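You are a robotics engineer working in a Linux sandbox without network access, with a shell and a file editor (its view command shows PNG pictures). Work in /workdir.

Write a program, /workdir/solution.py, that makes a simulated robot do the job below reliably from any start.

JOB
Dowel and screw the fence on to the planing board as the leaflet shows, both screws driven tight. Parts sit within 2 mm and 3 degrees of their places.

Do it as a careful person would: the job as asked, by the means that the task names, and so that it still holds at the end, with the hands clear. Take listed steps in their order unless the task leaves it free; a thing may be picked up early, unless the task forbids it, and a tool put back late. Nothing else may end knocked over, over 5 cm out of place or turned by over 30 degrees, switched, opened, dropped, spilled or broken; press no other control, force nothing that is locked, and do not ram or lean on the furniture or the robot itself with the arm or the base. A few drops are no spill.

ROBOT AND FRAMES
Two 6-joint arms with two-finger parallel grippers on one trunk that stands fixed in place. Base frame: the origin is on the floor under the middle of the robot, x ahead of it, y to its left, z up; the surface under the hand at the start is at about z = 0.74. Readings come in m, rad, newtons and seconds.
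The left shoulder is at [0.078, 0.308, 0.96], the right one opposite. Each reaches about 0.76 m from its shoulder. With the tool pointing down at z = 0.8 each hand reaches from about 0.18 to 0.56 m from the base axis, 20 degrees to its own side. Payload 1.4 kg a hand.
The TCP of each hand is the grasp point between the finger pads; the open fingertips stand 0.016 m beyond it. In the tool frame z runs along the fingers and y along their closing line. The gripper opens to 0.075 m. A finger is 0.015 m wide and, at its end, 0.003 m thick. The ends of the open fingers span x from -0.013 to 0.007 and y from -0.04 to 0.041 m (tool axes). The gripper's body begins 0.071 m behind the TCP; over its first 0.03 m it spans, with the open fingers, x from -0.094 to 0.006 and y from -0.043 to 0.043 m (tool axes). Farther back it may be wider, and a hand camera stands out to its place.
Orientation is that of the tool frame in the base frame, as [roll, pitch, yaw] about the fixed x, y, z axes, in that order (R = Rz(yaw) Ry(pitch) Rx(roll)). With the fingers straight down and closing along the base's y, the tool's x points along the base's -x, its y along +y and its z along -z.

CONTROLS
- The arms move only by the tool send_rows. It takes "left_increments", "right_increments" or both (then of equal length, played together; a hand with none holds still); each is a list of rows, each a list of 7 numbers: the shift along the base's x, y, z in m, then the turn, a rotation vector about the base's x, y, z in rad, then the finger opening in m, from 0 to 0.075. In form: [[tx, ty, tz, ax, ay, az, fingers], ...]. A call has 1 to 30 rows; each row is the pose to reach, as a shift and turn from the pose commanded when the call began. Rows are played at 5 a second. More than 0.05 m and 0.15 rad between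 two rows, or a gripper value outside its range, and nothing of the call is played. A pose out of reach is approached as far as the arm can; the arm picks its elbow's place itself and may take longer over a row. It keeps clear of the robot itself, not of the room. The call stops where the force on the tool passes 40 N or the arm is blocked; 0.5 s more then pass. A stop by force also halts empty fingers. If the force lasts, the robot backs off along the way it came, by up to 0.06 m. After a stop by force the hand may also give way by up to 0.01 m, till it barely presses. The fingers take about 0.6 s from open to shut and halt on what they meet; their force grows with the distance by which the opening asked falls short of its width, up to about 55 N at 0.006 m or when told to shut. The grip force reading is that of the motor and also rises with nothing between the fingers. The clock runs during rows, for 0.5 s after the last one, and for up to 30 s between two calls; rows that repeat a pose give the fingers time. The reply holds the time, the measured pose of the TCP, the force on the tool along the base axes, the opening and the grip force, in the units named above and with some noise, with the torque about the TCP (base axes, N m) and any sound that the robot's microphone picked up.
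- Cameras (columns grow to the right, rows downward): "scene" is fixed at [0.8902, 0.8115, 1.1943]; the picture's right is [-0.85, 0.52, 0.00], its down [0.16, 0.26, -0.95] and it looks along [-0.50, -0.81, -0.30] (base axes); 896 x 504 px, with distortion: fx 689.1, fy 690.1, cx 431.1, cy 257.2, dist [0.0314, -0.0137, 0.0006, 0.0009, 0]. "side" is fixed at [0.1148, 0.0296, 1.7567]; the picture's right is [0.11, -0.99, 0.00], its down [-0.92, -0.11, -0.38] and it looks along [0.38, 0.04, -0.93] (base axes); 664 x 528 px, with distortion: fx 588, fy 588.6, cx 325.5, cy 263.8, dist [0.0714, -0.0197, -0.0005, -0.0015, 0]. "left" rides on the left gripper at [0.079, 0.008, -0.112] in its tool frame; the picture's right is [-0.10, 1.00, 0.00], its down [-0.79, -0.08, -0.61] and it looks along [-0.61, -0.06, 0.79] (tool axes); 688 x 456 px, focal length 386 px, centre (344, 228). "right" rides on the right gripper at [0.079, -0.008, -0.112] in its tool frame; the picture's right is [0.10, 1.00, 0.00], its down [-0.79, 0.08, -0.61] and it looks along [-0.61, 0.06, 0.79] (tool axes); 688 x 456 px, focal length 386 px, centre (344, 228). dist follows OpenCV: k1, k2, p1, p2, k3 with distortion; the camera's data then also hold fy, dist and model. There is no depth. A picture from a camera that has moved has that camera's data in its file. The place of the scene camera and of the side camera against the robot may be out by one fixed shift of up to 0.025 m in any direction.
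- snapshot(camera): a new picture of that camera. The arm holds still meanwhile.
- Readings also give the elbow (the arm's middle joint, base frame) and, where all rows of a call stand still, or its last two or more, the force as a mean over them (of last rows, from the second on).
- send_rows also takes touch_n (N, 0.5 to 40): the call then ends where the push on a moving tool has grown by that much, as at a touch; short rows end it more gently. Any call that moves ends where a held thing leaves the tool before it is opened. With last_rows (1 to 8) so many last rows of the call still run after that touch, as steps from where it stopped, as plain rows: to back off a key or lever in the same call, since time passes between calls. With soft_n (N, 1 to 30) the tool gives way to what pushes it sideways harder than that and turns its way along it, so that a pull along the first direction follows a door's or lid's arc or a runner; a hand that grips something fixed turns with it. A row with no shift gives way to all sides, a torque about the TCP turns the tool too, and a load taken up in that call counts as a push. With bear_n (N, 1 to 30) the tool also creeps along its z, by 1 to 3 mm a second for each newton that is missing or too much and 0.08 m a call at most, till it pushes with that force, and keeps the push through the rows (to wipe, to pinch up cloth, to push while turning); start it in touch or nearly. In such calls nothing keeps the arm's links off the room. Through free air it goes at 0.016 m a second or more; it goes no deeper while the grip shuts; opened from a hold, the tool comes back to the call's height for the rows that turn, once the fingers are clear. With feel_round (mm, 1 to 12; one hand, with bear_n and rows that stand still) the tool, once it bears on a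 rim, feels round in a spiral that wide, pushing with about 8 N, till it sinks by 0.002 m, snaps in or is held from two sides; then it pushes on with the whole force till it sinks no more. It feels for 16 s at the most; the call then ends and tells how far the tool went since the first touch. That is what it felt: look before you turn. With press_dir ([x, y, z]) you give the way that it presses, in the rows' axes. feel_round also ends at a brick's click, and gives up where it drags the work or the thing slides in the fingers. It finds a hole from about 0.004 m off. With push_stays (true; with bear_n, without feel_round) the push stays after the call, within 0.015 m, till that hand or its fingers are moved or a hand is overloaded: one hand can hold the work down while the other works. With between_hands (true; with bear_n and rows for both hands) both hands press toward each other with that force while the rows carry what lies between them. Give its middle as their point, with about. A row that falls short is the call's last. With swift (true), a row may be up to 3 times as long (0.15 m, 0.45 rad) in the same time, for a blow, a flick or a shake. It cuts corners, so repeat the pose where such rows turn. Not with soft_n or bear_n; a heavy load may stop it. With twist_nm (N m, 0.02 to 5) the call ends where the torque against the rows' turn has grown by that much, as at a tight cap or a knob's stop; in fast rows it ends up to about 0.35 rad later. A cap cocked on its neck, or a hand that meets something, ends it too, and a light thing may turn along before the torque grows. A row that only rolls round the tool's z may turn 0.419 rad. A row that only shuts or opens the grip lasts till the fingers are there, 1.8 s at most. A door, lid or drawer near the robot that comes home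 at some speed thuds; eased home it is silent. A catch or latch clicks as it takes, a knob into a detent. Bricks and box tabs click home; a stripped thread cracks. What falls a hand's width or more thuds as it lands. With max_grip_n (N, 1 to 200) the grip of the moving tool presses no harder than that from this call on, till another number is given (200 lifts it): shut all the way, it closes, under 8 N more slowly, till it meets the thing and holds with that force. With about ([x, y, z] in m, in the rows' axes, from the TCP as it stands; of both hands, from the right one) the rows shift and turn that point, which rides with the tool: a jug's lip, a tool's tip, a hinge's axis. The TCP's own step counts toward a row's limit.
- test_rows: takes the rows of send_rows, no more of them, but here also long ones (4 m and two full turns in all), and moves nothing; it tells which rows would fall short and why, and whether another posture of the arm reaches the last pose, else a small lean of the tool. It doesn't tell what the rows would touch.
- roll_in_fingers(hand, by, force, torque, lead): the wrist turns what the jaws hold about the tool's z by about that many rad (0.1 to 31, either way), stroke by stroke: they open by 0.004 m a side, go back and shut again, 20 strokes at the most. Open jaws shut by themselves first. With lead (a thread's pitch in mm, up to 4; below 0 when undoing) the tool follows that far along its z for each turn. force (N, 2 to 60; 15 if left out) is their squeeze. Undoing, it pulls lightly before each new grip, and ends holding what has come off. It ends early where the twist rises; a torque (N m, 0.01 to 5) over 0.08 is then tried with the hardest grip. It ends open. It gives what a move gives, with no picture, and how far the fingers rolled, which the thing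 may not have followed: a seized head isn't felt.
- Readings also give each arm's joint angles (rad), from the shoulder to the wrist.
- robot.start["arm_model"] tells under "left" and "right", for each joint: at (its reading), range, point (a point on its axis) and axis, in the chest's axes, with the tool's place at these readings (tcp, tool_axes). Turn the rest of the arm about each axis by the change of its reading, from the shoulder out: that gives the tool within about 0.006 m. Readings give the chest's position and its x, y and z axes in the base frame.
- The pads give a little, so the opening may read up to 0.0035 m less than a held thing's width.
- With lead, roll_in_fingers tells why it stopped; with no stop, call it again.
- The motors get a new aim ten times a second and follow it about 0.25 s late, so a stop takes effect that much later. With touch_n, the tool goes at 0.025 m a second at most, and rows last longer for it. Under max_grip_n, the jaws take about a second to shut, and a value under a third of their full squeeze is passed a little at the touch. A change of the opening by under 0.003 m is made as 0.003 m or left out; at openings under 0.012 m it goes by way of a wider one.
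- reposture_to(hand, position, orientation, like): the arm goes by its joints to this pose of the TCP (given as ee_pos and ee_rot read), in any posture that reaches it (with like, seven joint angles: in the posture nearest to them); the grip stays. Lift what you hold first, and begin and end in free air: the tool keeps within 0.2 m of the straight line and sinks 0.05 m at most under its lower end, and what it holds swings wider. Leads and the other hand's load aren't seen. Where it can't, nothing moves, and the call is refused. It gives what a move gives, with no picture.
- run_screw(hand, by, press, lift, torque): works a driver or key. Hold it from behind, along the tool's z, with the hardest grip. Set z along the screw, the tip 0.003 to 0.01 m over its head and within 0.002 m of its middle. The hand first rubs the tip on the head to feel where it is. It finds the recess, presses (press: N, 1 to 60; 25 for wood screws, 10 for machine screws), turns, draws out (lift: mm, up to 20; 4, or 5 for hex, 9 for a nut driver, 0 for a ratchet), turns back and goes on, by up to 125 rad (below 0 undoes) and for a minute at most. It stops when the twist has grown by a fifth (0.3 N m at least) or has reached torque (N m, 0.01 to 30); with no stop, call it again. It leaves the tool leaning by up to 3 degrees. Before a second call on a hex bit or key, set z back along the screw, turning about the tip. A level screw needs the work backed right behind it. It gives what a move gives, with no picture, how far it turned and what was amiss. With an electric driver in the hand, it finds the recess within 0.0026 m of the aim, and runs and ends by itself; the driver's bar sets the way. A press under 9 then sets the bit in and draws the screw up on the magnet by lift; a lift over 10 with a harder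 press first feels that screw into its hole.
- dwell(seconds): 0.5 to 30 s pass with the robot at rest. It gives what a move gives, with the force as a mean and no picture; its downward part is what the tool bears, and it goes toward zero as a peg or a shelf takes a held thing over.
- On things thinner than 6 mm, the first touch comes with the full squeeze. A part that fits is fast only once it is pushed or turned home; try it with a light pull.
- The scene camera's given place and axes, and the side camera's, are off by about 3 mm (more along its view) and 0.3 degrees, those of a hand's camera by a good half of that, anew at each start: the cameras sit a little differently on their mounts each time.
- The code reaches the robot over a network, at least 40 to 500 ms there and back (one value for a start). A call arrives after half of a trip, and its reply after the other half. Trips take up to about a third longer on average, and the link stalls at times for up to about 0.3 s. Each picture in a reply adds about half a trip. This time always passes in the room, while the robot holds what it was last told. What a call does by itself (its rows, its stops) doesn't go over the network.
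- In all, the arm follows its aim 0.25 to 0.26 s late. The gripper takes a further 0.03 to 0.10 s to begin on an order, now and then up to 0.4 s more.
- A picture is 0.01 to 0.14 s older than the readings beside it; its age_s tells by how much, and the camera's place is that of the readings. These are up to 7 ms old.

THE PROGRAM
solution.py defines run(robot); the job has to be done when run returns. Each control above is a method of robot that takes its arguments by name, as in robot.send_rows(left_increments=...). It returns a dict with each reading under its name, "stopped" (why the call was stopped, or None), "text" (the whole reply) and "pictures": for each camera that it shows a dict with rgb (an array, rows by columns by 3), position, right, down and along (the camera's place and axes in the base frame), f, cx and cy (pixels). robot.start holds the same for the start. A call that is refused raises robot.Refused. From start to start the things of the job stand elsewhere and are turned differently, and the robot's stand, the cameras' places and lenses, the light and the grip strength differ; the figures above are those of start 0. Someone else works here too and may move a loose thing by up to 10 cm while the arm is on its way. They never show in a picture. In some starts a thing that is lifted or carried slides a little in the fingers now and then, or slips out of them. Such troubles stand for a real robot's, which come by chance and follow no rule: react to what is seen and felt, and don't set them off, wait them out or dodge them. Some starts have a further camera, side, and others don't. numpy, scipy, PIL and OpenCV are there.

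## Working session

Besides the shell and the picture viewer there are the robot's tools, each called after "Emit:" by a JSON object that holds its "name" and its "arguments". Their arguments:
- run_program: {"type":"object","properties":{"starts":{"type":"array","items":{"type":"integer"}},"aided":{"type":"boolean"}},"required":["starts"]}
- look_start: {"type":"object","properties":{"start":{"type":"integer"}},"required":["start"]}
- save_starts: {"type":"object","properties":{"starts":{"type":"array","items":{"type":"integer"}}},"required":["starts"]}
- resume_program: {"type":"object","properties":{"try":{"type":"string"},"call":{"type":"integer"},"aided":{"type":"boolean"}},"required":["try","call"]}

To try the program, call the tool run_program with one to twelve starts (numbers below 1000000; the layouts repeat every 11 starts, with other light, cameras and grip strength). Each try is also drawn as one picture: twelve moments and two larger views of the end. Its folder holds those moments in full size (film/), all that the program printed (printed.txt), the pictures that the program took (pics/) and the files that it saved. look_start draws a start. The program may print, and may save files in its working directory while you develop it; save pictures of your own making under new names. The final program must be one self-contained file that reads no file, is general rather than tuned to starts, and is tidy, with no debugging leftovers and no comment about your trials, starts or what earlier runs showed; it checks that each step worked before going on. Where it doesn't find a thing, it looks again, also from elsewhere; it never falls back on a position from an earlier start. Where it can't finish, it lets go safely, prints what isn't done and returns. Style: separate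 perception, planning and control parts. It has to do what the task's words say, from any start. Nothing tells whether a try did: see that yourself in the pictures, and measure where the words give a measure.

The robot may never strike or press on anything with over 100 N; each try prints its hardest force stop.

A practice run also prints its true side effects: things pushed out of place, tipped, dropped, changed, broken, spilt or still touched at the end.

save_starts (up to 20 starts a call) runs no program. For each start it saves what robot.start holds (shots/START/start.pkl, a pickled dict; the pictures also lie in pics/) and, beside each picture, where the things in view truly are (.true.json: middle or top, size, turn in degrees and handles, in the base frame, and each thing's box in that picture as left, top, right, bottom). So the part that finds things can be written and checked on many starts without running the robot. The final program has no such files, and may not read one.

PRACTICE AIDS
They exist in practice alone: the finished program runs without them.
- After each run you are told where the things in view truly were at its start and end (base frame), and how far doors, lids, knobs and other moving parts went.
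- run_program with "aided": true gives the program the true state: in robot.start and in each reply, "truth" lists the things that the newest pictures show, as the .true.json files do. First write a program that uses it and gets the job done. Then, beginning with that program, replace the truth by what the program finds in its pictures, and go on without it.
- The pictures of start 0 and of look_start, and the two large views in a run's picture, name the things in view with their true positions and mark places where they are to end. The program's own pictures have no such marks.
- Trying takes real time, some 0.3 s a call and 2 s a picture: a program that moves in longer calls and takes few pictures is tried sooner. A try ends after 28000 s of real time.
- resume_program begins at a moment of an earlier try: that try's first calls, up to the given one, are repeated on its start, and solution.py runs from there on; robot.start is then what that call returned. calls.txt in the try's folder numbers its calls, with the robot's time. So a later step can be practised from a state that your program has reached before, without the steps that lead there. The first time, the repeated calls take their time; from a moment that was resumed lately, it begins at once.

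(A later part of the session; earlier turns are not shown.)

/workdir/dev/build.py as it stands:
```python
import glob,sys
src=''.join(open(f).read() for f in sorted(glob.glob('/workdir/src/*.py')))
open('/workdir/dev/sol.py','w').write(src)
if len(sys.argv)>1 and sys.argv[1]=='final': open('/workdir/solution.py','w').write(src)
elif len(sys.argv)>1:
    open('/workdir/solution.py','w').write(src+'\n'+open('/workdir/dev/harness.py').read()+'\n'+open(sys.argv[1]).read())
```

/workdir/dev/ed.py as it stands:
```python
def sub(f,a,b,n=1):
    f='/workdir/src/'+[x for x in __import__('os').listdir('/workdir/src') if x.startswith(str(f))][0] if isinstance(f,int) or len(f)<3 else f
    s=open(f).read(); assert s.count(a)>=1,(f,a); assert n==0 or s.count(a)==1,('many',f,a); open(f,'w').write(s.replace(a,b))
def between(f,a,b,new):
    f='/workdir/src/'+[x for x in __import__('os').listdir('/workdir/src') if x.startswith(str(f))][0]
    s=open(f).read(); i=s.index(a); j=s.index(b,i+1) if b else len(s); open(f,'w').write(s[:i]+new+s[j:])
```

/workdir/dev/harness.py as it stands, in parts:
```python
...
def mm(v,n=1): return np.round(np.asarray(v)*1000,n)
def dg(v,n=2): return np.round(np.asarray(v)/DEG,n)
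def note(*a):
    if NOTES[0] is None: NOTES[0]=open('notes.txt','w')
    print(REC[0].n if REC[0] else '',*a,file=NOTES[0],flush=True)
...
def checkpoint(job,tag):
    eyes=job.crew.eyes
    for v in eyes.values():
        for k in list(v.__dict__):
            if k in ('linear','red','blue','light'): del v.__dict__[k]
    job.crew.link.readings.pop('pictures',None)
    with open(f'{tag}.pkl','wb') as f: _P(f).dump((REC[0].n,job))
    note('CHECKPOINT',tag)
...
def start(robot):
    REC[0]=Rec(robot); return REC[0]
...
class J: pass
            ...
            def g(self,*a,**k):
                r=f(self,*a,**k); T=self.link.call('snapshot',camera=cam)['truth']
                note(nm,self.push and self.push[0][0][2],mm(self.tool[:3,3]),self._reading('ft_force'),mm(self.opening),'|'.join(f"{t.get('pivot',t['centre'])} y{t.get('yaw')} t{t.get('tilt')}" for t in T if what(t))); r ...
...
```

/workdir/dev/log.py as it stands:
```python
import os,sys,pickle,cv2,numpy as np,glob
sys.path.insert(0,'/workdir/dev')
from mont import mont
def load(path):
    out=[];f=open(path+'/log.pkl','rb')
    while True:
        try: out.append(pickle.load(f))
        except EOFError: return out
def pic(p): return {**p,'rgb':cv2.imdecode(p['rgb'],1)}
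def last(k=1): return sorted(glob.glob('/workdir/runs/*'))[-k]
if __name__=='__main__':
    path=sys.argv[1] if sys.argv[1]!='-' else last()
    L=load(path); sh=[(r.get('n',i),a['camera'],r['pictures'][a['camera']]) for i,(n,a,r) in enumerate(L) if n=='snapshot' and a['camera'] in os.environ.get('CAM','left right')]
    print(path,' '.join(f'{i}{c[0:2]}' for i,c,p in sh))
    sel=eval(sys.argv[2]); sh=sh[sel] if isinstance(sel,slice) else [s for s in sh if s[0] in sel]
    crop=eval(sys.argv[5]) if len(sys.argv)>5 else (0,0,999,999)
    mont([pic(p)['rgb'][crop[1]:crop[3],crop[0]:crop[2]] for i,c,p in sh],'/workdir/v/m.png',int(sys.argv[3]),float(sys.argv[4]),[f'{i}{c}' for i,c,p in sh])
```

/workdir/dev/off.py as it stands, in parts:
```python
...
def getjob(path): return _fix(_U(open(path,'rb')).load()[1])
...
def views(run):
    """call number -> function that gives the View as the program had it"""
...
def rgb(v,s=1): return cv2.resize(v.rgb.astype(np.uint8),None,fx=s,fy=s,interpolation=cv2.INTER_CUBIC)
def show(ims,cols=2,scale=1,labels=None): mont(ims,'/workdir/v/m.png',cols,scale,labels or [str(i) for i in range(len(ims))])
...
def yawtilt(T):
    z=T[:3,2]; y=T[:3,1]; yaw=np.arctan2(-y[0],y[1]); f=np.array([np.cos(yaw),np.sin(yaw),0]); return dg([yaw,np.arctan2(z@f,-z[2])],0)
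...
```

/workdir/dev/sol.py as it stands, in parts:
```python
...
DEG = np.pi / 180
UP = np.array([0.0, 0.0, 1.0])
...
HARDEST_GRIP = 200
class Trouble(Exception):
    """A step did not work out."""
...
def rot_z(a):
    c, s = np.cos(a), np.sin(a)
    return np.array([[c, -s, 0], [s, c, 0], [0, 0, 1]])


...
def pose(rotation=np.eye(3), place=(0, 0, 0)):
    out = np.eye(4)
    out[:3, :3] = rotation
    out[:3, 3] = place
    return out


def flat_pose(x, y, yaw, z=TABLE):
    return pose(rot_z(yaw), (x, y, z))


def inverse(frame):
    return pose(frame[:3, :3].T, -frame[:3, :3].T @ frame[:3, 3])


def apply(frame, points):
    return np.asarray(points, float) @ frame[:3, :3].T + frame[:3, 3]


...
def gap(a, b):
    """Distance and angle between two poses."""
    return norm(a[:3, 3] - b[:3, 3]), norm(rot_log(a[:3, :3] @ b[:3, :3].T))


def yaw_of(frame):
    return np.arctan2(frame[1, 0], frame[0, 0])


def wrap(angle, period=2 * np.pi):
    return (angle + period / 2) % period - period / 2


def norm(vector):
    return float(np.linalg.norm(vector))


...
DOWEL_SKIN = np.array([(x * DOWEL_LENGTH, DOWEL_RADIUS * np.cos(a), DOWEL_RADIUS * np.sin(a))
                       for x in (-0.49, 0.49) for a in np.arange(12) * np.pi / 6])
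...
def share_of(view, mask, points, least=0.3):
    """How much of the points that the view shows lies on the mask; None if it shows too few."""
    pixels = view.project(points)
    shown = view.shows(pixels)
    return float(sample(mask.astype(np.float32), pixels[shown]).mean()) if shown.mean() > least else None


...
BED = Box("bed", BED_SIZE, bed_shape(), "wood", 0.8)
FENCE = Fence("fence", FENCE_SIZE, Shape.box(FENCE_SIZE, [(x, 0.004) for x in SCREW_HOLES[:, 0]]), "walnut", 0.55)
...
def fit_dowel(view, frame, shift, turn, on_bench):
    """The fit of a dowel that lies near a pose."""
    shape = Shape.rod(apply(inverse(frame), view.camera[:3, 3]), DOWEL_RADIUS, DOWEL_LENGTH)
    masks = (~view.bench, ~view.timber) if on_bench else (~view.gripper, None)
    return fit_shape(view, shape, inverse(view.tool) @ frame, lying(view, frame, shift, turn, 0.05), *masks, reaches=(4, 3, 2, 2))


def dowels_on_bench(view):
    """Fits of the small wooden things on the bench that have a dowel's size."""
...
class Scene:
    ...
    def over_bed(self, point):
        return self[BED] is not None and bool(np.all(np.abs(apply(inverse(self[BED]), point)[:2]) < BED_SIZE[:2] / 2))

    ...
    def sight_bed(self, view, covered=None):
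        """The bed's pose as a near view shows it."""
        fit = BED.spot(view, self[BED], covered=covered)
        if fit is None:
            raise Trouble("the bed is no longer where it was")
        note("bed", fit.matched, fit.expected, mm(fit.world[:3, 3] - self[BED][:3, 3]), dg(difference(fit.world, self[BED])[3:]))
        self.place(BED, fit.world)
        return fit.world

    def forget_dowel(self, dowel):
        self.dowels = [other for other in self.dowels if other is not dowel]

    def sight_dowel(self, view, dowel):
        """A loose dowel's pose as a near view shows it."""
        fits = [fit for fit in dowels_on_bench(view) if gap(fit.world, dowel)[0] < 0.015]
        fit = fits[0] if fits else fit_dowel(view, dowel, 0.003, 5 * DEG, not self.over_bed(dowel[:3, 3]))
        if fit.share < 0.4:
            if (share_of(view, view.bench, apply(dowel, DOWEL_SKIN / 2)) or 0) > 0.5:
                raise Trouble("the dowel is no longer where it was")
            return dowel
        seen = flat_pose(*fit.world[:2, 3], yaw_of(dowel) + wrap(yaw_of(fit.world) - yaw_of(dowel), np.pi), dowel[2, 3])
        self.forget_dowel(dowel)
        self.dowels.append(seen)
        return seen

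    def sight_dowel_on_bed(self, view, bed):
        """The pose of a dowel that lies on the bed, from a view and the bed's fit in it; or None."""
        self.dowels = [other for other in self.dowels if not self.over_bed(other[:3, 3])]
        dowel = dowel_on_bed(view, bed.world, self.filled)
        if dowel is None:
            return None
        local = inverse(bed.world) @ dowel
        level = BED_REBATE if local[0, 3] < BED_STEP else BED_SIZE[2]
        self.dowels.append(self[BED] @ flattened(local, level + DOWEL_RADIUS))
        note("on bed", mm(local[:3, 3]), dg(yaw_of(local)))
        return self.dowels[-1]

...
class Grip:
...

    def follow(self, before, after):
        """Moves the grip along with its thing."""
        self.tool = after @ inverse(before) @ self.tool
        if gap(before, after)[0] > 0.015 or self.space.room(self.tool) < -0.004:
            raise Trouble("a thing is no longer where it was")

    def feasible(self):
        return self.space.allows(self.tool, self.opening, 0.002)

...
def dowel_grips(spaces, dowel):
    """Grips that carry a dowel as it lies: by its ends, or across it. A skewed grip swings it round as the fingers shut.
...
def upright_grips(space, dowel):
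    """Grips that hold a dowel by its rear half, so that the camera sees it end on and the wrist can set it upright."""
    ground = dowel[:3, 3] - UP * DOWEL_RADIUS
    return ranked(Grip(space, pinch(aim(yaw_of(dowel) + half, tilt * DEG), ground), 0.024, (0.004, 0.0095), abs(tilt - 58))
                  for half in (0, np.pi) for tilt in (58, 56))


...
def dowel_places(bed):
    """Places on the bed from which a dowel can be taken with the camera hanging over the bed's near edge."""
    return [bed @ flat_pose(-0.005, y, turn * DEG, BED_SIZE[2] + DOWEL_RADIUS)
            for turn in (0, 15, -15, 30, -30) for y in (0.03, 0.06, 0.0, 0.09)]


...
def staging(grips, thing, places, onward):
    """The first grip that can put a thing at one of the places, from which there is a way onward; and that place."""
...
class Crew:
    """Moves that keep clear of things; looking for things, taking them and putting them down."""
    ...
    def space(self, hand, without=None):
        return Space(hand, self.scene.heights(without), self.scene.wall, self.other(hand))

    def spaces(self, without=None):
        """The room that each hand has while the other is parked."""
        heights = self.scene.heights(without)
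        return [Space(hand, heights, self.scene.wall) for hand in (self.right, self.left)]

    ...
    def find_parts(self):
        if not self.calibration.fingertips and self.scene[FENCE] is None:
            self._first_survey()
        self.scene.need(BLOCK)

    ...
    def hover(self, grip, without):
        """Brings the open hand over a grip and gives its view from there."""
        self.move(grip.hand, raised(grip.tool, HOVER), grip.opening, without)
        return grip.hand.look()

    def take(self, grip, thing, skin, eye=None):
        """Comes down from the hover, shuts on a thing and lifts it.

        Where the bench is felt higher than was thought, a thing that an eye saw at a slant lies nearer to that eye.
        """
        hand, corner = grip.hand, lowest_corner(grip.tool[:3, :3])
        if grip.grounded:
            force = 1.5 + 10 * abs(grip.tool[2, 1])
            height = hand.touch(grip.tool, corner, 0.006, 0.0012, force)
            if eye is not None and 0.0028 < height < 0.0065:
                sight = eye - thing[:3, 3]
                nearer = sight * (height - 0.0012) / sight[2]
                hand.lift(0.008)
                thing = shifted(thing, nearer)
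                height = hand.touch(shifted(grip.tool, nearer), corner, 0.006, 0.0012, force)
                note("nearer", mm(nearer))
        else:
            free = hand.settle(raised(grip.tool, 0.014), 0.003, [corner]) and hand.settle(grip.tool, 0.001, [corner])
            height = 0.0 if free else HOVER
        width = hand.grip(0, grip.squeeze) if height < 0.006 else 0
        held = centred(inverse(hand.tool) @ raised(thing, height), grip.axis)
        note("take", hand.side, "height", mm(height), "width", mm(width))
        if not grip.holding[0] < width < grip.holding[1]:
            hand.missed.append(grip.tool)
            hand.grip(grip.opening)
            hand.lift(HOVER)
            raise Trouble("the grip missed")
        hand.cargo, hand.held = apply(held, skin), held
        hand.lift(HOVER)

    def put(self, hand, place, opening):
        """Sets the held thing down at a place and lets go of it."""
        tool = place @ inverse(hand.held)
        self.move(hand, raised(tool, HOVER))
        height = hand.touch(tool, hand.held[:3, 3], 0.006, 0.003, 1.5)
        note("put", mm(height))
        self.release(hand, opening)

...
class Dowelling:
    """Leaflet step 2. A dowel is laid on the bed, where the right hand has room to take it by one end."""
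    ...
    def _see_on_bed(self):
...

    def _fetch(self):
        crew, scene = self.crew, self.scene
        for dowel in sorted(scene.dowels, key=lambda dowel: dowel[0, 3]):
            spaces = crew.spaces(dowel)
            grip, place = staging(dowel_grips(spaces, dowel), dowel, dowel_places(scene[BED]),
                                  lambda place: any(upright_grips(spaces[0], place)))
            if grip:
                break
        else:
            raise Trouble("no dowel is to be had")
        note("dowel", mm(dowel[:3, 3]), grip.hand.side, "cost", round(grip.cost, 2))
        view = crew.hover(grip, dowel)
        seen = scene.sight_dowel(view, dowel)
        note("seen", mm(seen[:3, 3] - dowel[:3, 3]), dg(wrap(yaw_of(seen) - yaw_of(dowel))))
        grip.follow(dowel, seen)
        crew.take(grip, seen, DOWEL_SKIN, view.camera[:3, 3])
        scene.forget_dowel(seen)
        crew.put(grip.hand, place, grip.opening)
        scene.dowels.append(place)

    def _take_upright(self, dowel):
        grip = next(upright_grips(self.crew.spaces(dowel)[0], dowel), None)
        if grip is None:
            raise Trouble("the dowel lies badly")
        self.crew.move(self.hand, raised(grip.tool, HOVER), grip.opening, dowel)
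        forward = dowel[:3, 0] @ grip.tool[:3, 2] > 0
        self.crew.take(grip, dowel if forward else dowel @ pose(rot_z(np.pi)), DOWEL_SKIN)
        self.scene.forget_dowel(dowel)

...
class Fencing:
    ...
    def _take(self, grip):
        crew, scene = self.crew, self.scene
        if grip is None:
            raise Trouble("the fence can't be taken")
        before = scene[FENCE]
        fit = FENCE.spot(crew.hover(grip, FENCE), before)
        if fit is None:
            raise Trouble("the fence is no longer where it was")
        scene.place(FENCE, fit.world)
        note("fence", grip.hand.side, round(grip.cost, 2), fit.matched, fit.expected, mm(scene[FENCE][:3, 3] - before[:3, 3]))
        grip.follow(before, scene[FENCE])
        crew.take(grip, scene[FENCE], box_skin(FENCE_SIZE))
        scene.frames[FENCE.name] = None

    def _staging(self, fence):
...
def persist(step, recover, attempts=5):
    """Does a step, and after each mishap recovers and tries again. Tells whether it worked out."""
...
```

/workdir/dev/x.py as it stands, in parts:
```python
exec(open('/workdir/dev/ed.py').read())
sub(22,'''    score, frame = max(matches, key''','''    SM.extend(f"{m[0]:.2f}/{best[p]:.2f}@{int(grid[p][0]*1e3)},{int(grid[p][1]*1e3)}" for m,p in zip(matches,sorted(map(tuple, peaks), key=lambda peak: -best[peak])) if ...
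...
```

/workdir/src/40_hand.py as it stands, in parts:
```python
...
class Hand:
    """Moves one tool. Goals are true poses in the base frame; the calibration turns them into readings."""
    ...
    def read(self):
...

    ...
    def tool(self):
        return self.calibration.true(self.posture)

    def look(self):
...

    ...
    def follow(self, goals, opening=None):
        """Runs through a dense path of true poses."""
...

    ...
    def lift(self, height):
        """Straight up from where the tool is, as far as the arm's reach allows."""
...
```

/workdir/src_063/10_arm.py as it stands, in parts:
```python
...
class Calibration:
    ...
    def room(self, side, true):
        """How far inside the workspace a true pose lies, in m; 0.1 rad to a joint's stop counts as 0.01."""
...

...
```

```bash
cd /workdir; sed -n 1,135p src/10_arm.py; cat > dev/t53.py <<'EOF'
exec(open('/workdir/dev/off.py').read())
job=getjob('/workdir/runs/066_start76/dowel1.pkl'); crew=job.crew; S=crew.scene
for x,y,yaw in ((.714,-.080,90),(.719,-.076,90),(.723,-.072,90),(.727,-.068,90),(.732,-.066,90),(.719,-.076,83),(.719,-.076,97)):
    d=flat_pose(x,y,yaw*DEG,.744); S.dowels=[d]; sp=crew.spaces(d)
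    print(x,y,yaw,[(g.hand.side[0],yawtilt(g.tool).tolist(),round(float(g.opening*1000)),round(g.cost,1),float(mm(g.space.room(g.tool),0))) for g in itertools.islice(dowel_grips(sp,d),5)])
EOF
python3 dev/t53.py
```

```text
# =============================================================================
# The arm's model: kinematics, and what separates the true pose from the reading
# =============================================================================

# The hand in the tool frame. A finger is given slice by slice: z, thickness, far x. Its near side is flat.
FINGER = np.array([[0.0175, 0.0014, 0.003], [0.0160, 0.0028, -0.002], [-0.009, 0.006, -0.026],
                   [-0.034, 0.017, -0.052], [-0.052, 0.024, -0.072], [-0.070, 0.025, -0.094]])
FINGER_NEAR = 0.0065
FINGERTIP = np.array([FINGER_NEAR, 0.0, 0.016])
FINGER_END = np.array([0.004, 0.0, 0.0175])
PALM = -0.060
CAMERA = np.array([0.079, 0.0, -0.112])


class Kinematics:
    """Closed-form kinematics. Joints: base, shoulder, elbow, wrist pitch, wrist yaw, roll."""

    TOOL = np.array([[0.0, 0, 1], [0, 1, 0], [-1, 0, 0]])
    MASSES = (1.5, 1.0, 0.5, 1.0)

    def __init__(self, model, chest):
        used = [0, 1, 3, 4, 5, 6]
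        rest = np.array([0, 0, np.pi / 2, 0, np.pi / 2, 0])
        at, limits, points, axes = (np.array(model[k], float)[used] for k in ("at", "range", "point", "axis"))
        chain, joints = pose(place=chest), []
        for turn, point, axis in zip(rest - at, points, unit(axes)):
            joints.append(apply(chain, point))
            chain = chain @ turn_about(point, rot_exp(axis * turn))
        tcp = apply(chain, model["tcp"])
        self.base = np.r_[joints[0][:2], joints[1][2]]
        self.shoulder = joints[1][0] - joints[0][0]
        self.upper = joints[2][2] - joints[1][2]
        self.fore = (joints[3] - joints[2])[[0, 2]]
        self.straight = np.arctan2(self.fore[1], self.fore[0]) + 0.03
        self.wrist = joints[4][0] - joints[3][0]
        self.hand = np.array([joints[3][2] - tcp[2], 0, tcp[0] - joints[4][0]])
        sense = np.sign(axes[0][2])
        limits[4] = np.pi / 2 - limits[4]
        limits = np.sort(limits * np.array([sense, 1, 1, 1, sense, sense])[:, None])
        self.low, self.high = limits.T

    def chain(self, q):
        """The tool's pose, and a point and an axis for each joint."""
        turn = rot_z(q[0])
        slope = q[1] + q[2] - np.pi / 2
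        pitched = turn @ rot_y(slope + q[3])
        shoulder = self.base + turn[:, 0] * self.shoulder
        elbow = shoulder + turn @ rot_y(q[1])[:, 2] * self.upper
        wrist = elbow + turn @ rot_y(slope) @ [self.fore[0], 0, self.fore[1]]
        centre = wrist + pitched[:, 0] * self.wrist
        rotation = pitched @ rot_z(q[4]) @ rot_x(q[5]) @ self.TOOL
        points = np.array([self.base, shoulder, elbow, wrist, centre, centre])
        axes = np.array([UP, turn[:, 1], turn[:, 1], turn[:, 1], pitched[:, 2], rotation[:, 2]])
        return pose(rotation, centre + rotation @ self.hand), points, axes

    def forward(self, q):
        return self.chain(q)[0]

    def solve(self, tool):
        """Joint angles for a pose, and the length that the arm could still stretch."""
        centre = tool[:3, 3] - tool[:3, :3] @ self.hand - self.base
        azimuth = np.arctan2(centre[1], centre[0])
        m = rot_z(-azimuth) @ tool[:3, :3] @ self.TOOL.T
        pitch = np.arctan2(-m[2, 0], m[0, 0])
        x = np.hypot(centre[0], centre[1]) - self.shoulder - self.wrist * np.cos(pitch)
        z = centre[2] + self.wrist * np.sin(pitch)
        a, b, span = self.upper, np.hypot(*self.fore), np.hypot(x, z)
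        bend = np.arccos(min(1, max(-1, (span ** 2 - a * a - b * b) / (2 * a * b))))
        shoulder = np.pi / 2 - np.arctan2(z, x) - np.arctan2(b * np.sin(bend), a + b * np.cos(bend))
        elbow = bend + np.arctan2(self.fore[1], self.fore[0])
        q = np.array([azimuth, shoulder, elbow, pitch - shoulder - elbow + np.pi / 2,
                      np.arcsin(min(1, max(-1, m[1, 0]))), np.arctan2(-m[1, 2], m[1, 1])])
        return q, a + b - span

    def joints(self, tool):
        return self.solve(tool)[0]

    def margin(self, q):
        """How far the joints are from their stops."""
        return min(np.min(q - self.low), np.min(self.high - q))

    def weight_torques(self, q):
        """What the arm's own weight does to each joint."""
        _, points, axes = self.chain(q)
        centres = [(points[1] + points[2]) / 2, (points[2] + points[3]) / 2, points[4], points[4] + 0.055 * axes[5]]
        carried = np.array(self.MASSES) * (np.array([1, 2, 3, 5]) >= np.arange(6)[:, None])
        lever = carried @ np.array(centres) - carried.sum(1)[:, None] * points
        return 9.81 * (axes[:, 1] * lever[:, 0] - axes[:, 0] * lever[:, 1])

    def load_torques(self, q, loads):
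        """What loads do to each joint. A load is a force in the base's axes and its point in the tool frame."""
        tool, points, axes = self.chain(q)
        return sum((np.sum(np.cross(apply(tool, point) - points, force) * axes, 1) for force, point in loads), np.zeros(6))


class Posture:
    """An arm's state: the joints' readings, where each stands in its play, and the loads on the tool."""

    def __init__(self, side, joints, slack, loads=()):
        self.side, self.joints, self.slack, self.loads = side, joints, slack, loads


class Calibration:
    """Estimates what separates each tool's true pose from its reading, from sightings of the bed and the fingertips.

    An arm's terms are its base's shift and turn, its wrist's offsets and sag, and its camera's shift and turn.
    """

    BASE, WRIST, SAG, MOUNT = slice(0, 6), slice(6, 9), slice(9, 11), slice(11, 17)
    MEAN = np.r_[np.zeros(9), 0.5 * DEG, 0.33 * DEG, np.zeros(6)]
    SPREAD = np.r_[[0.0045] * 3, [0.5 * DEG] * 3, [1.5 * DEG] * 3, [0.15 * DEG] * 2, [0.0015] * 3, [0.15 * DEG] * 3]
    ARM_SAG = np.array([0.025, 0.13]) * DEG
    PLAY = 0.15 * DEG
    NOISE = spread(0.0006, 0.08 * DEG)

    def __init__(self, kinematics):
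        self.kinematics = kinematics
        self.terms = {side: self.MEAN.copy() for side in kinematics}
        self.marks = []
        self.sightings = []
        self.fingertips = {}
        self.bench_colours = {}
        self.misfit = 0.0

    def _torques(self, posture):
        arm = self.kinematics[posture.side]
        return arm.weight_torques(posture.joints) + arm.load_torques(posture.joints, posture.loads)

    def _bend(self, slack, torques, terms):
        """True angles less readings. A joint under torque lies at that end of its play."""
        leaning = np.clip(torques / 0.12, -1, 1)
        play = leaning * self.PLAY + (1 - np.abs(leaning)) * slack
        return play + np.r_[0, self.ARM_SAG, terms[self.SAG], 0] * torques + np.r_[0, 0, 0, terms[self.WRIST]]

0.714 -0.08 90 [('r', [40.0, 53.0], 42, 5.3, 14.0), ('r', [60.0, 54.0], 36, 5.1, 11.0), ('r', [60.0, 54.0], 36, 5.8, 12.0), ('r', [40.0, 51.0], 42, 5.2, 8.0), ('r', [60.0, 52.0], 36, 5.0, 7.0)]
0.719 -0.076 90 [('r', [40.0, 53.0], 42, 5.3, 9.0), ('r', [60.0, 54.0], 36, 5.1, 5.0), ('r', [60.0, 54.0], 36, 5.8, 7.0), ('r', [60.0, 55.0], 36, 7.6, 23.0), ('r', [60.0, 53.0], 36, 7.5, 19.0)]
0.723 -0.072 90 [('r', [60.0, 55.0], 36, 7.6, 18.0), ('r', [40.0, 53.0], 42, 5.3, 4.0), ('r', [60.0, 53.0], 36, 7.5, 14.0), ('r', [60.0, 55.0], 36, 8.3, 20.0), ('r', [60.0, 53.0], 36, 8.2, 16.0)]
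0.727 -0.068 90 [('r', [60.0, 55.0], 36, 7.6, 13.0), ('r', [60.0, 53.0], 36, 7.5, 9.0), ('r', [60.0, 55.0], 36, 8.3, 15.0), ('r', [60.0, 53.0], 36, 8.2, 11.0), ('r', [60.0, 50.0], 36, 8.1, 5.0)]
0.732 -0.066 90 [('r', [60.0, 55.0], 36, 7.6, 8.0), ('r', [60.0, 55.0], 36, 8.3, 9.0), ('r', [60.0, 53.0], 36, 7.5, 4.0), ('r', [60.0, 53.0], 36, 8.2, 6.0), ('r', [70.0, 56.0], 32, 10.1, 12.0)]
0.719 -0.076 83 [('r', [53.0, 54.0], 36, 5.1, 14.0), ('r', [33.0, 53.0], 42, 5.3, 15.0), ('r', [53.0, 54.0], 36, 5.8, 17.0), ('r', [53.0, 52.0], 36, 5.0, 9.0), ('r', [53.0, 52.0], 36, 5.7, 12.0)]
0.719 -0.076 97 [('r', [67.0, 55.0], 36, 7.6, 14.0), ('r', [67.0, 53.0], 36, 7.5, 11.0), ('r', [67.0, 55.0], 36, 8.3, 14.0), ('r', [67.0, 53.0], 36, 8.2, 12.0), ('r', [67.0, 50.0], 36, 7.4, 6.0)]
```

```bash
cd /workdir; cat > /tmp/p.py <<'EOF'
exec(open('/workdir/dev/ed.py').read())
between(24,"    def sight_dowel(self, view, dowel):","    def sight_dowel_on_bed",'''    def sight_dowel(self, view, dowel):
        """A loose dowel's pose as a near view shows it.

        At a flat angle the view gives little more than a line of sight, so the place on that line is weighed against
        the earlier one. The hand tends to be a little lower than it reckons.
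        """
        fits = [fit for fit in dowels_on_bench(view) if gap(fit.world, dowel)[0] < 0.03]
        fit = min(fits, key=lambda fit: gap(fit.world, dowel)[0], default=None)
        fit = fit or fit_dowel(view, dowel, 0.003, 5 * DEG, not self.over_bed(dowel[:3, 3]))
        if fit.share < 0.4:
            if (share_of(view, view.bench, apply(dowel, DOWEL_SKIN / 2)) or 0) > 0.5:
                raise Trouble("the dowel is no longer where it was")
            return dowel
        place, sight = fit.world[:3, 3], view.camera[:3, 3] - fit.world[:3, 3]
        weights = sight * (1, 1, 16)
        place = place + sight * (weights @ (dowel[:3, 3] + UP * 0.001 - place)) / (weights @ sight)
        seen = pose(rot_z(yaw_of(dowel) + wrap(yaw_of(fit.world) - yaw_of(dowel), np.pi)), place)
        self.forget_dowel(dowel)
        self.dowels.append(seen)
        return seen

''')
between(30,"    def follow(self, before, after):","    def feasible",'''    def follow(self, before, after):
        """Moves the grip along with its thing. Tells whether it will still do."""
        self.tool = after @ inverse(before) @ self.tool
        return gap(before, after)[0] < 0.015 and self.space.room(self.tool) > -0.002

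''')
sub(45,"""            if eye is not None and 0.0028 < height < 0.0065:
                sight = eye - thing[:3, 3]
                nearer = sight * (height - 0.0012) / sight[2]
                hand.lift(0.008)""","""            sight = UP if eye is None else eye - thing[:3, 3]
            nearer = sight * (height - 0.0012) / sight[2]
            if norm(nearer[:2]) > 0.0025 and abs(height) < 0.0065:
                hand.lift(0.008)""")
between(50,"    def _fetch(self):\n        crew, scene = self.crew, self.scene\n        for dowel in sorted","    def _take_upright",'''    def _choose(self):
        """The nearest dowel that can be carried to the bed, the grip for that, and the place."""
        for dowel in sorted(self.scene.dowels, key=lambda dowel: dowel[0, 3]):
            spaces = self.crew.spaces(dowel)
            grip, place = staging(dowel_grips(spaces, dowel), dowel, dowel_places(self.scene[BED]),
                                  lambda place: any(upright_grips(spaces[0], place)))
            if grip:
                return dowel, grip, place
        raise Trouble("no dowel is to be had")

    def _fetch(self):
        crew, scene = self.crew, self.scene
        for _ in range(3):
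            dowel, grip, place = self._choose()
            note("dowel", mm(dowel[:3, 3]), grip.hand.side, "cost", round(grip.cost, 2))
            view = crew.hover(grip, dowel)
            seen = scene.sight_dowel(view, dowel)
            note("seen", mm(seen[:3, 3] - dowel[:3, 3]), dg(wrap(yaw_of(seen) - yaw_of(dowel))))
            if grip.follow(dowel, seen):
                crew.take(grip, seen, DOWEL_SKIN, view.camera[:3, 3])
                scene.forget_dowel(seen)
                crew.put(grip.hand, place, grip.opening)
                scene.dowels.append(place)
                return
        raise Trouble("the dowel is not where it seems to be")

''')
sub(50,"""        if fit is None:
            raise Trouble("the fence is no longer where it was")
        scene.place(FENCE, fit.world)
        note("fence", grip.hand.side, round(grip.cost, 2), fit.matched, fit.expected, mm(scene[FENCE][:3, 3] - before[:3, 3]))
        grip.follow(before, scene[FENCE])
""","""        if fit:
            scene.place(FENCE, fit.world)
            note("fence", grip.hand.side, round(grip.cost, 2), fit.matched, fit.expected, mm(scene[FENCE][:3, 3] - before[:3, 3]))
        if not (fit and grip.follow(before, scene[FENCE])):
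            raise Trouble("the fence is no longer where it was")
""")
EOF
python3 /tmp/p.py; cat > dev/e23.py <<'EOF'
_grip=Hand.grip
def grip_(self,opening,squeeze=HARDEST_GRIP):
    if squeeze==14: note('pre',mm(self.tool[:3,3]),yawtilt(self.tool)); self.look()
    r=_grip(self,opening,squeeze)
    if squeeze==14: note('post',mm(self.tool[:3,3])); self.look()
    return r
Hand.grip=grip_
def yawtilt(T):
    z=T[:3,2]; y=T[:3,1]; yaw=np.arctan2(-y[0],y[1]); f=np.array([np.cos(yaw),np.sin(yaw),0]); return dg([yaw,np.arctan2(z@f,-z[2]),np.arcsin(y[2])],0)
@guarded
def run(robot):
    crew=Crew(start(robot)); D=Dowelling(crew); crew.find_parts(); S=crew.scene
    job=J(); job.crew=crew; job.D=D; checkpoint(job,'found')
    def step():
        S.dowels=[d for d in S.dowels if d[1,3]>-.18]
        D._fetch()
    print(persist(step,D.recover,3)); note(D._see_on_bed() is not None)
EOF
python3 dev/build.py dev/e23.py
```

```text
(no output)
```

Emit:
{"name": "run_program", "arguments": {"starts": [87,98,109,120,131,142], "aided": true}}

```text
start 87: the program ran to its end; ended at 118 s after 64 calls; force stops 0; side effects: none; picture: runs/067_start87/film.png
truly, at the start (base frame, m): rebated birch bed middle [0.461, -0.191, 0.752], turned 79.0 degrees; walnut fence middle [0.579, 0.031, 0.751], turned 169.0 degrees; wooden dowel middle [0.607, -0.219, 0.744], turned -20.0 degrees; wooden dowel middle [0.719, -0.066, 0.744], turned 171.0 degrees; wood screw middle [0.441, 0.018, 0.763], turned 1.0 degrees; wood screw middle [0.471, 0.019, 0.763], turned 1.0 degrees; walnut peg middle [0.405, 0.271, 0.765], turned 90.0 degrees; walnut peg middle [0.405, 0.239, 0.765], turned 90.0 degrees; walnut peg middle [0.405, 0.207, 0.765], turned 90.0 degrees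; peg block middle [0.405, 0.223, 0.751], turned -90.0 degrees; electric cross screwdriver middle [0.567, -0.421, 0.899], turned 0.0 degrees; walnut peg middle [0.405, 0.175, 0.765], turned 90.0 degrees; way bar (green end pushed in: it drives in; red: o middle [0.567, -0.426, 0.848], slid to 0.005 (shut -0.005, open 0.005); electric cross screwdriver shaft middle [0.567, -0.42, 0.795], turned to 0.0 degrees (shut 0.0, open 360.0); tenoned rail middle [0.585, 0.247, 0.756], turned -91.0 degrees; screw stand middle [0.426, 0.017, 0.756], turned 2.0 degrees
truly, at the end (base frame, m): rebated birch bed middle [0.461, -0.191, 0.752], turned 79.0 degrees; walnut fence middle [0.579, 0.031, 0.751], turned 169.0 degrees; wooden dowel middle [0.607, -0.219, 0.744], turned -20.0 degrees; wooden dowel middle [0.474, -0.163, 0.768], turned 77.0 degrees; wood screw middle [0.441, 0.018, 0.763], turned 1.0 degrees; wood screw middle [0.471, 0.019, 0.763], turned 1.0 degrees; electric cross screwdriver shaft middle [0.567, -0.42, 0.795], turned to 0.0 degrees (shut 0.0, open 360.0); way bar (green end pushed in: it drives in; red: o middle [0.567, -0.426, 0.848], slid to 0.005 (shut -0.005, open 0.005); electric cross screwdriver middle [0.567, -0.421, 0.899], turned 0.0 degrees; tool block middle [0.61, -0.42, 0.775], turned 0.0 degrees; cross screwdriver middle [0.651, -0.42, 0.841], turned 0.0 degrees; walnut peg middle [0.405, 0.271, 0.765], turned 90.0 degrees; walnut peg middle [0.405, 0.239, 0.765], turned 90.0 degrees; walnut peg middle [0.405, 0.207, 0.765], turned 90.0 degrees; peg block middle [0.405, 0.223, 0.751], turned -90.0 degrees; screw stand middle [0.426, 0.017, 0.756], turned 2.0 degrees
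truly, parts that move: way bar (green end pushed in: it drives in; red: o slides from -5 (shut) to 5 (open) mm: 5 at the start, 5 to 5 on the way, 5 at the end; electric cross screwdriver shaft turns from 0 (shut) to 360 (open) degrees: 0 at the start, 0 to 0 on the way, 0 at the end
True

start 98: the program ran to its end; ended at 111 s after 58 calls; force stops 0; side effects: none; picture: runs/067_start98/film.png
truly, at the start (base frame, m): rebated birch bed middle [0.461, -0.191, 0.752], turned 79.0 degrees; walnut fence middle [0.579, 0.031, 0.751], turned 169.0 degrees; wooden dowel middle [0.607, -0.219, 0.744], turned -20.0 degrees; wooden dowel middle [0.719, -0.066, 0.744], turned 171.0 degrees; wood screw middle [0.441, 0.018, 0.763], turned 1.0 degrees; wood screw middle [0.471, 0.019, 0.763], turned 1.0 degrees; walnut peg middle [0.405, 0.271, 0.765], turned 90.0 degrees; walnut peg middle [0.405, 0.239, 0.765], turned 90.0 degrees; walnut peg middle [0.405, 0.207, 0.765], turned 90.0 degrees; peg block middle [0.405, 0.223, 0.751], turned -90.0 degrees; walnut peg middle [0.405, 0.175, 0.765], turned 90.0 degrees; electric cross screwdriver middle [0.567, -0.421, 0.899], turned 0.0 degrees; way bar (green end pushed in: it drives in; red: o middle [0.567, -0.426, 0.848], slid to 0.005 (shut -0.005, open 0.005); electric cross screwdriver shaft middle [0.567, -0.42, 0.795], turned to 0.0 degrees (shut 0.0, open 360.0); tenoned rail middle [0.585, 0.247, 0.756], turned -91.0 degrees; screw stand middle [0.426, 0.017, 0.756], turned 2.0 degrees
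truly, at the end (base frame, m): rebated birch bed middle [0.461, -0.191, 0.752], turned 79.0 degrees; walnut fence middle [0.579, 0.031, 0.751], turned 169.0 degrees; wooden dowel middle [0.607, -0.219, 0.744], turned -20.0 degrees; wooden dowel middle [0.472, -0.162, 0.768], turned 79.0 degrees; wood screw middle [0.441, 0.018, 0.763], turned 1.0 degrees; wood screw middle [0.471, 0.019, 0.763], turned 1.0 degrees; screw stand middle [0.426, 0.017, 0.756], turned 2.0 degrees; electric cross screwdriver middle [0.567, -0.421, 0.899], turned 0.0 degrees; way bar (green end pushed in: it drives in; red: o middle [0.567, -0.426, 0.848], slid to 0.005 (shut -0.005, open 0.005); walnut peg middle [0.405, 0.271, 0.765], turned 90.0 degrees; electric cross screwdriver shaft middle [0.567, -0.42, 0.795], turned to 0.0 degrees (shut 0.0, open 360.0); walnut peg middle [0.405, 0.239, 0.765], turned 90.0 degrees; walnut peg middle [0.405, 0.207, 0.765], turned 90.0 degrees; tool block middle [0.61, -0.42, 0.775], turned 0.0 degrees; peg block middle [0.405, 0.223, 0.751], turned -90.0 degrees; cross screwdriver middle [0.651, -0.42, 0.841], turned 0.0 degrees
truly, parts that move: way bar (green end pushed in: it drives in; red: o slides from -5 (shut) to 5 (open) mm: 5 at the start, 5 to 5 on the way, 5 at the end; electric cross screwdriver shaft turns from 0 (shut) to 360 (open) degrees: 0 at the start, 0 to 0 on the way, 0 at the end
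True

start 109: the program ran to its end; ended at 168 s after 75 calls; force stops 1, the hardest at 40 N; side effects: none; picture: runs/067_start109/film.png
truly, at the start (base frame, m): rebated birch bed middle [0.461, -0.191, 0.752], turned 79.0 degrees; walnut fence middle [0.579, 0.031, 0.751], turned 169.0 degrees; wooden dowel middle [0.607, -0.219, 0.744], turned -20.0 degrees; wooden dowel middle [0.719, -0.066, 0.744], turned 171.0 degrees; wood screw middle [0.441, 0.018, 0.763], turned 1.0 degrees; wood screw middle [0.471, 0.019, 0.763], turned 1.0 degrees; electric cross screwdriver middle [0.567, -0.421, 0.899], turned 0.0 degrees; walnut peg middle [0.405, 0.271, 0.765], turned 90.0 degrees; way bar (green end pushed in: it drives in; red: o middle [0.567, -0.426, 0.848], slid to 0.005 (shut -0.005, open 0.005); walnut peg middle [0.405, 0.239, 0.765], turned 90.0 degrees; electric cross screwdriver shaft middle [0.567, -0.42, 0.795], turned to 0.0 degrees (shut 0.0, open 360.0); walnut peg middle [0.405, 0.207, 0.765], turned 90.0 degrees; peg block middle [0.405, 0.223, 0.751], turned -90.0 degrees; walnut peg middle [0.405, 0.175, 0.765], turned 90.0 degrees; cross screwdriver middle [0.651, -0.42, 0.841], turned 0.0 degrees; tool block middle [0.61, -0.42, 0.775], turned 0.0 degrees
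truly, at the end (base frame, m): rebated birch bed middle [0.46, -0.191, 0.752], turned 80.0 degrees; walnut fence middle [0.579, 0.031, 0.751], turned 169.0 degrees; wooden dowel middle [0.607, -0.219, 0.744], turned -20.0 degrees; wooden dowel middle [0.735, -0.066, 0.744], turned -156.0 degrees; wood screw middle [0.441, 0.018, 0.763], turned 1.0 degrees; wood screw middle [0.471, 0.019, 0.763], turned 1.0 degrees; screw stand middle [0.426, 0.017, 0.756], turned 2.0 degrees; electric cross screwdriver shaft middle [0.567, -0.42, 0.795], turned to 0.0 degrees (shut 0.0, open 360.0); way bar (green end pushed in: it drives in; red: o middle [0.567, -0.426, 0.848], slid to 0.005 (shut -0.005, open 0.005); electric cross screwdriver middle [0.567, -0.421, 0.899], turned 0.0 degrees; walnut peg middle [0.405, 0.271, 0.765], turned 90.0 degrees; tool block middle [0.61, -0.42, 0.775], turned 0.0 degrees; walnut peg middle [0.405, 0.239, 0.765], turned 90.0 degrees; cross screwdriver middle [0.651, -0.42, 0.841], turned 0.0 degrees; walnut peg middle [0.405, 0.207, 0.765], turned 90.0 degrees; peg block middle [0.405, 0.223, 0.751], turned -90.0 degrees
truly, parts that move: way bar (green end pushed in: it drives in; red: o slides from -5 (shut) to 5 (open) mm: 5 at the start, 5 to 5 on the way, 5 at the end; electric cross screwdriver shaft turns from 0 (shut) to 360 (open) degrees: 0 at the start, 0 to 0 on the way, 0 at the end
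Trouble: the grip missed.
Trouble: no dowel is to be had.
Trouble: the right arm's move was cut short (stopped in row 13 (right hand): the force on the tool passed its limit at 40 N (the readings are from after the stop); the commanded pose is now the measured one).
False

start 120: the program ran to its end; ended at 104 s after 52 calls; force stops 0; side effects: none; picture: runs/067_start120/film.png
truly, at the start (base frame, m): rebated birch bed middle [0.461, -0.191, 0.752], turned 79.0 degrees; walnut fence middle [0.579, 0.031, 0.751], turned 169.0 degrees; wooden dowel middle [0.607, -0.219, 0.744], turned -20.0 degrees; wooden dowel middle [0.719, -0.066, 0.744], turned 171.0 degrees; wood screw middle [0.441, 0.018, 0.763], turned 1.0 degrees; wood screw middle [0.471, 0.019, 0.763], turned 1.0 degrees; walnut peg middle [0.405, 0.271, 0.765], turned 90.0 degrees; walnut peg middle [0.405, 0.239, 0.765], turned 90.0 degrees; electric cross screwdriver middle [0.567, -0.421, 0.899], turned 0.0 degrees; walnut peg middle [0.405, 0.207, 0.765], turned 90.0 degrees; peg block middle [0.405, 0.223, 0.751], turned -90.0 degrees; way bar (green end pushed in: it drives in; red: o middle [0.567, -0.426, 0.848], slid to 0.005 (shut -0.005, open 0.005); walnut peg middle [0.405, 0.175, 0.765], turned 90.0 degrees; electric cross screwdriver shaft middle [0.567, -0.42, 0.795], turned to 0.0 degrees (shut 0.0, open 360.0); cross screwdriver middle [0.651, -0.42, 0.841], turned 0.0 degrees; tool block middle [0.61, -0.42, 0.775], turned 0.0 degrees
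truly, at the end (base frame, m): rebated birch bed middle [0.461, -0.191, 0.752], turned 79.0 degrees; walnut fence middle [0.579, 0.031, 0.751], turned 169.0 degrees; wooden dowel middle [0.607, -0.219, 0.744], turned -20.0 degrees; wooden dowel middle [0.476, -0.163, 0.768], turned -104.0 degrees; wood screw middle [0.441, 0.018, 0.763], turned 1.0 degrees; wood screw middle [0.471, 0.019, 0.763], turned 1.0 degrees; screw stand middle [0.426, 0.017, 0.756], turned 2.0 degrees; electric cross screwdriver shaft middle [0.567, -0.42, 0.795], turned to 0.0 degrees (shut 0.0, open 360.0); way bar (green end pushed in: it drives in; red: o middle [0.567, -0.426, 0.848], slid to 0.005 (shut -0.005, open 0.005); electric cross screwdriver middle [0.567, -0.421, 0.899], turned 0.0 degrees; walnut peg middle [0.405, 0.271, 0.765], turned 90.0 degrees; walnut peg middle [0.405, 0.239, 0.765], turned 90.0 degrees; tool block middle [0.61, -0.42, 0.775], turned 0.0 degrees; walnut peg middle [0.405, 0.207, 0.765], turned 90.0 degrees; peg block middle [0.405, 0.223, 0.751], turned -90.0 degrees; cross screwdriver middle [0.651, -0.42, 0.841], turned 0.0 degrees
truly, parts that move: way bar (green end pushed in: it drives in; red: o slides from -5 (shut) to 5 (open) mm: 5 at the start, 5 to 5 on the way, 5 at the end; electric cross screwdriver shaft turns from 0 (shut) to 360 (open) degrees: 0 at the start, 0 to 0 on the way, 0 at the end
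True

start 131: the program ran to its end; ended at 129 s after 59 calls; force stops 0; side effects: none; picture: runs/067_start131/film.png
truly, at the start (base frame, m): rebated birch bed middle [0.461, -0.191, 0.752], turned 79.0 degrees; walnut fence middle [0.579, 0.031, 0.751], turned 169.0 degrees; wooden dowel middle [0.607, -0.219, 0.744], turned -20.0 degrees; wooden dowel middle [0.719, -0.066, 0.744], turned 171.0 degrees; wood screw middle [0.441, 0.018, 0.763], turned 1.0 degrees; wood screw middle [0.471, 0.019, 0.763], turned 1.0 degrees; walnut peg middle [0.405, 0.271, 0.765], turned 90.0 degrees; walnut peg middle [0.405, 0.239, 0.765], turned 90.0 degrees; walnut peg middle [0.405, 0.207, 0.765], turned 90.0 degrees; peg block middle [0.405, 0.223, 0.751], turned -90.0 degrees; walnut peg middle [0.405, 0.175, 0.765], turned 90.0 degrees; electric cross screwdriver middle [0.567, -0.421, 0.899], turned 0.0 degrees; way bar (green end pushed in: it drives in; red: o middle [0.567, -0.426, 0.848], slid to 0.005 (shut -0.005, open 0.005); screw stand middle [0.426, 0.017, 0.756], turned 2.0 degrees; electric cross screwdriver shaft middle [0.567, -0.42, 0.795], turned to 0.0 degrees (shut 0.0, open 360.0); tenoned rail middle [0.585, 0.247, 0.756], turned -91.0 degrees
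truly, at the end (base frame, m): rebated birch bed middle [0.461, -0.191, 0.752], turned 79.0 degrees; walnut fence middle [0.579, 0.031, 0.751], turned 169.0 degrees; wooden dowel middle [0.607, -0.219, 0.744], turned -20.0 degrees; wooden dowel middle [0.476, -0.162, 0.768], turned 77.0 degrees; wood screw middle [0.441, 0.018, 0.763], turned 1.0 degrees; wood screw middle [0.471, 0.019, 0.763], turned 1.0 degrees; screw stand middle [0.426, 0.017, 0.756], turned 2.0 degrees; electric cross screwdriver shaft middle [0.567, -0.42, 0.795], turned to 0.0 degrees (shut 0.0, open 360.0); way bar (green end pushed in: it drives in; red: o middle [0.567, -0.426, 0.848], slid to 0.005 (shut -0.005, open 0.005); electric cross screwdriver middle [0.567, -0.421, 0.899], turned 0.0 degrees; walnut peg middle [0.405, 0.271, 0.765], turned 90.0 degrees; walnut peg middle [0.405, 0.239, 0.765], turned 90.0 degrees; tool block middle [0.61, -0.42, 0.775], turned 0.0 degrees; walnut peg middle [0.405, 0.207, 0.765], turned 90.0 degrees; peg block middle [0.405, 0.223, 0.751], turned -90.0 degrees; cross screwdriver middle [0.651, -0.42, 0.841], turned 0.0 degrees
truly, parts that move: way bar (green end pushed in: it drives in; red: o slides from -5 (shut) to 5 (open) mm: 5 at the start, 5 to 5 on the way, 5 at the end; electric cross screwdriver shaft turns from 0 (shut) to 360 (open) degrees: 0 at the start, 0 to 0 on the way, 0 at the end
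True

start 142: the program ran to its end; ended at 122 s after 57 calls; force stops 0; side effects: none; picture: runs/067_start142/film.png
truly, at the start (base frame, m): rebated birch bed middle [0.461, -0.191, 0.752], turned 79.0 degrees; walnut fence middle [0.579, 0.031, 0.751], turned 169.0 degrees; wooden dowel middle [0.607, -0.219, 0.744], turned -20.0 degrees; wooden dowel middle [0.719, -0.066, 0.744], turned 171.0 degrees; wood screw middle [0.441, 0.018, 0.763], turned 1.0 degrees; wood screw middle [0.471, 0.019, 0.763], turned 1.0 degrees; walnut peg middle [0.405, 0.271, 0.765], turned 90.0 degrees; walnut peg middle [0.405, 0.239, 0.765], turned 90.0 degrees; walnut peg middle [0.405, 0.207, 0.765], turned 90.0 degrees; peg block middle [0.405, 0.223, 0.751], turned -90.0 degrees; walnut peg middle [0.405, 0.175, 0.765], turned 90.0 degrees; electric cross screwdriver middle [0.567, -0.421, 0.899], turned 0.0 degrees; tenoned rail middle [0.585, 0.247, 0.756], turned -91.0 degrees; screw stand middle [0.426, 0.017, 0.756], turned 2.0 degrees; slotted stile middle [0.63, 0.455, 0.756], turned -90.0 degrees; cross screwdriver middle [0.651, -0.42, 0.841], turned 0.0 degrees
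truly, at the end (base frame, m): rebated birch bed middle [0.461, -0.191, 0.752], turned 79.0 degrees; walnut fence middle [0.579, 0.031, 0.751], turned 169.0 degrees; wooden dowel middle [0.607, -0.219, 0.744], turned -20.0 degrees; wooden dowel middle [0.472, -0.161, 0.768], turned -101.0 degrees; wood screw middle [0.441, 0.018, 0.763], turned 1.0 degrees; wood screw middle [0.471, 0.019, 0.763], turned 1.0 degrees; screw stand middle [0.426, 0.017, 0.756], turned 2.0 degrees; electric cross screwdriver middle [0.567, -0.421, 0.899], turned 0.0 degrees; walnut peg middle [0.405, 0.271, 0.765], turned 90.0 degrees; walnut peg middle [0.405, 0.239, 0.765], turned 90.0 degrees; tool block middle [0.61, -0.42, 0.775], turned 0.0 degrees; walnut peg middle [0.405, 0.207, 0.765], turned 90.0 degrees; peg block middle [0.405, 0.223, 0.751], turned -90.0 degrees; cross screwdriver middle [0.651, -0.42, 0.841], turned 0.0 degrees; walnut peg middle [0.405, 0.175, 0.765], turned 90.0 degrees; slotted stile middle [0.525, 0.11, 0.756], turned 1.0 degrees
truly, parts that move: way bar (green end pushed in: it drives in; red: o slides from -5 (shut) to 5 (open) mm: 5 at the start, 5 to 5 on the way, 5 at the end; electric cross screwdriver shaft turns from 0 (shut) to 360 (open) degrees: 0 at the start, 0 to 0 on the way, 0 at the end
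True
```

```bash
cd /workdir; for r in runs/067_*; do echo == $r; grep -a -v -e CHECK -e match -e "on bed" $r/notes.txt | cut -c1-150; done; python3 - <<'EOF'
import sys; sys.path.insert(0,'dev')
exec(open('dev/off.py').read())
ims=[];L=[]
for run in sorted(glob.glob('runs/067_*')):
    V=views(run); ns=[int(l.split()[0]) for l in open(run+'/notes.txt',errors='ignore') if ' pre ' in l or ' post ' in l]
    for n in ns[:2]:
        ims.append(cv2.resize(rgb(V[n+1]())[110:260,240:460],None,fx=1.5,fy=1.5,interpolation=cv2.INTER_CUBIC)); L.append(run[-3:]+':'+str(n))
show(ims,4,1,L)
EOF
```

```text
== runs/067_start109
29 dowel [716.9 -79.6 744. ] right cost 5.29
32 seen [3.2 3.3 1.9] -4.41
37 pre [714.  -80.9 758.7] [38. 54.  0.]
39 post [712.4 -81.7 757.9]
40 take right height 1.6 width 0.0
43 TROUBLE the grip missed take:2145 < _fetch:2295 < step:2966 < persist:2828
53 dowel [736.7 -75.3 744. ] right cost 2.62
55 seen [6.5 1.2 2.2] 1.16
55 TROUBLE no dowel is to be had _choose:2284 < _fetch:2289 < step:2966 < persist:2828
66 dowel [733.9 -77.6 744. ] right cost 2.62
68 seen [4.9 2.3 2. ] 0.45
69 TROUBLE the right arm's move was cut short (stopped in row 13 (right hand): the force on the tool passed its limit at 40 N (the readings are from a
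70 anchor False [ 4.1  1.7 11.3]
75 False
== runs/067_start120
29 dowel [715.1 -78.7 744. ] right cost 5.29
32 seen [4.3 3.2 2. ] -1.59
36 pre [713.7 -80.9 758.2] [40. 53. -0.]
38 post [713.  -81.6 757.6]
39 take right height 1.0 width 6.3
41 short lift 35.0 -8.9 [-0.02  0.2  -0.32  0.37  0.03  0.09]
46 put 4.4
52 True
== runs/067_start131
29 dowel [716.1 -77.2 744. ] right cost 5.29
32 seen [3.2 1.2 1.6] -2.62
43 nearer [ 2.4  2.6 -1.2]
43 pre [714.5 -78.8 758.3] [40. 53. -0.]
45 post [712.3 -79.7 757.7]
46 take right height 2.6 width 6.5
53 put 4.5
59 True
== runs/067_start142
29 dowel [713.1 -78.2 744. ] right cost 5.29
32 seen [5.  1.2 1.8] 0.52
42 pre [711.6 -83.  758.2] [40. 53. -0.]
44 post [709.7 -83.1 757.7]
45 take right height 1.2 width 6.7
51 put 4.3
57 True
== runs/067_start87
29 dowel [716.4 -78.2 744. ] right cost 5.29
32 seen [2.8 0.4 1.4] 2.2
49 nearer [ 3.   2.6 -1.4]
49 pre [715.6 -81.6 757.1] [40. 53. -0.]
51 post [714.7 -82.3 756.8]
52 take right height 1.8 width 6.8
58 put 3.9
64 True
== runs/067_start98
29 dowel [716.5 -78.2 744. ] right cost 5.29
32 seen [5. 2. 2.] 0.64
43 pre [716.3 -81.4 758.7] [40. 54. -0.]
45 post [714.6 -81.3 757.5]
46 take right height 1.5 width 6.8
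52 put 5.0
58 True
```

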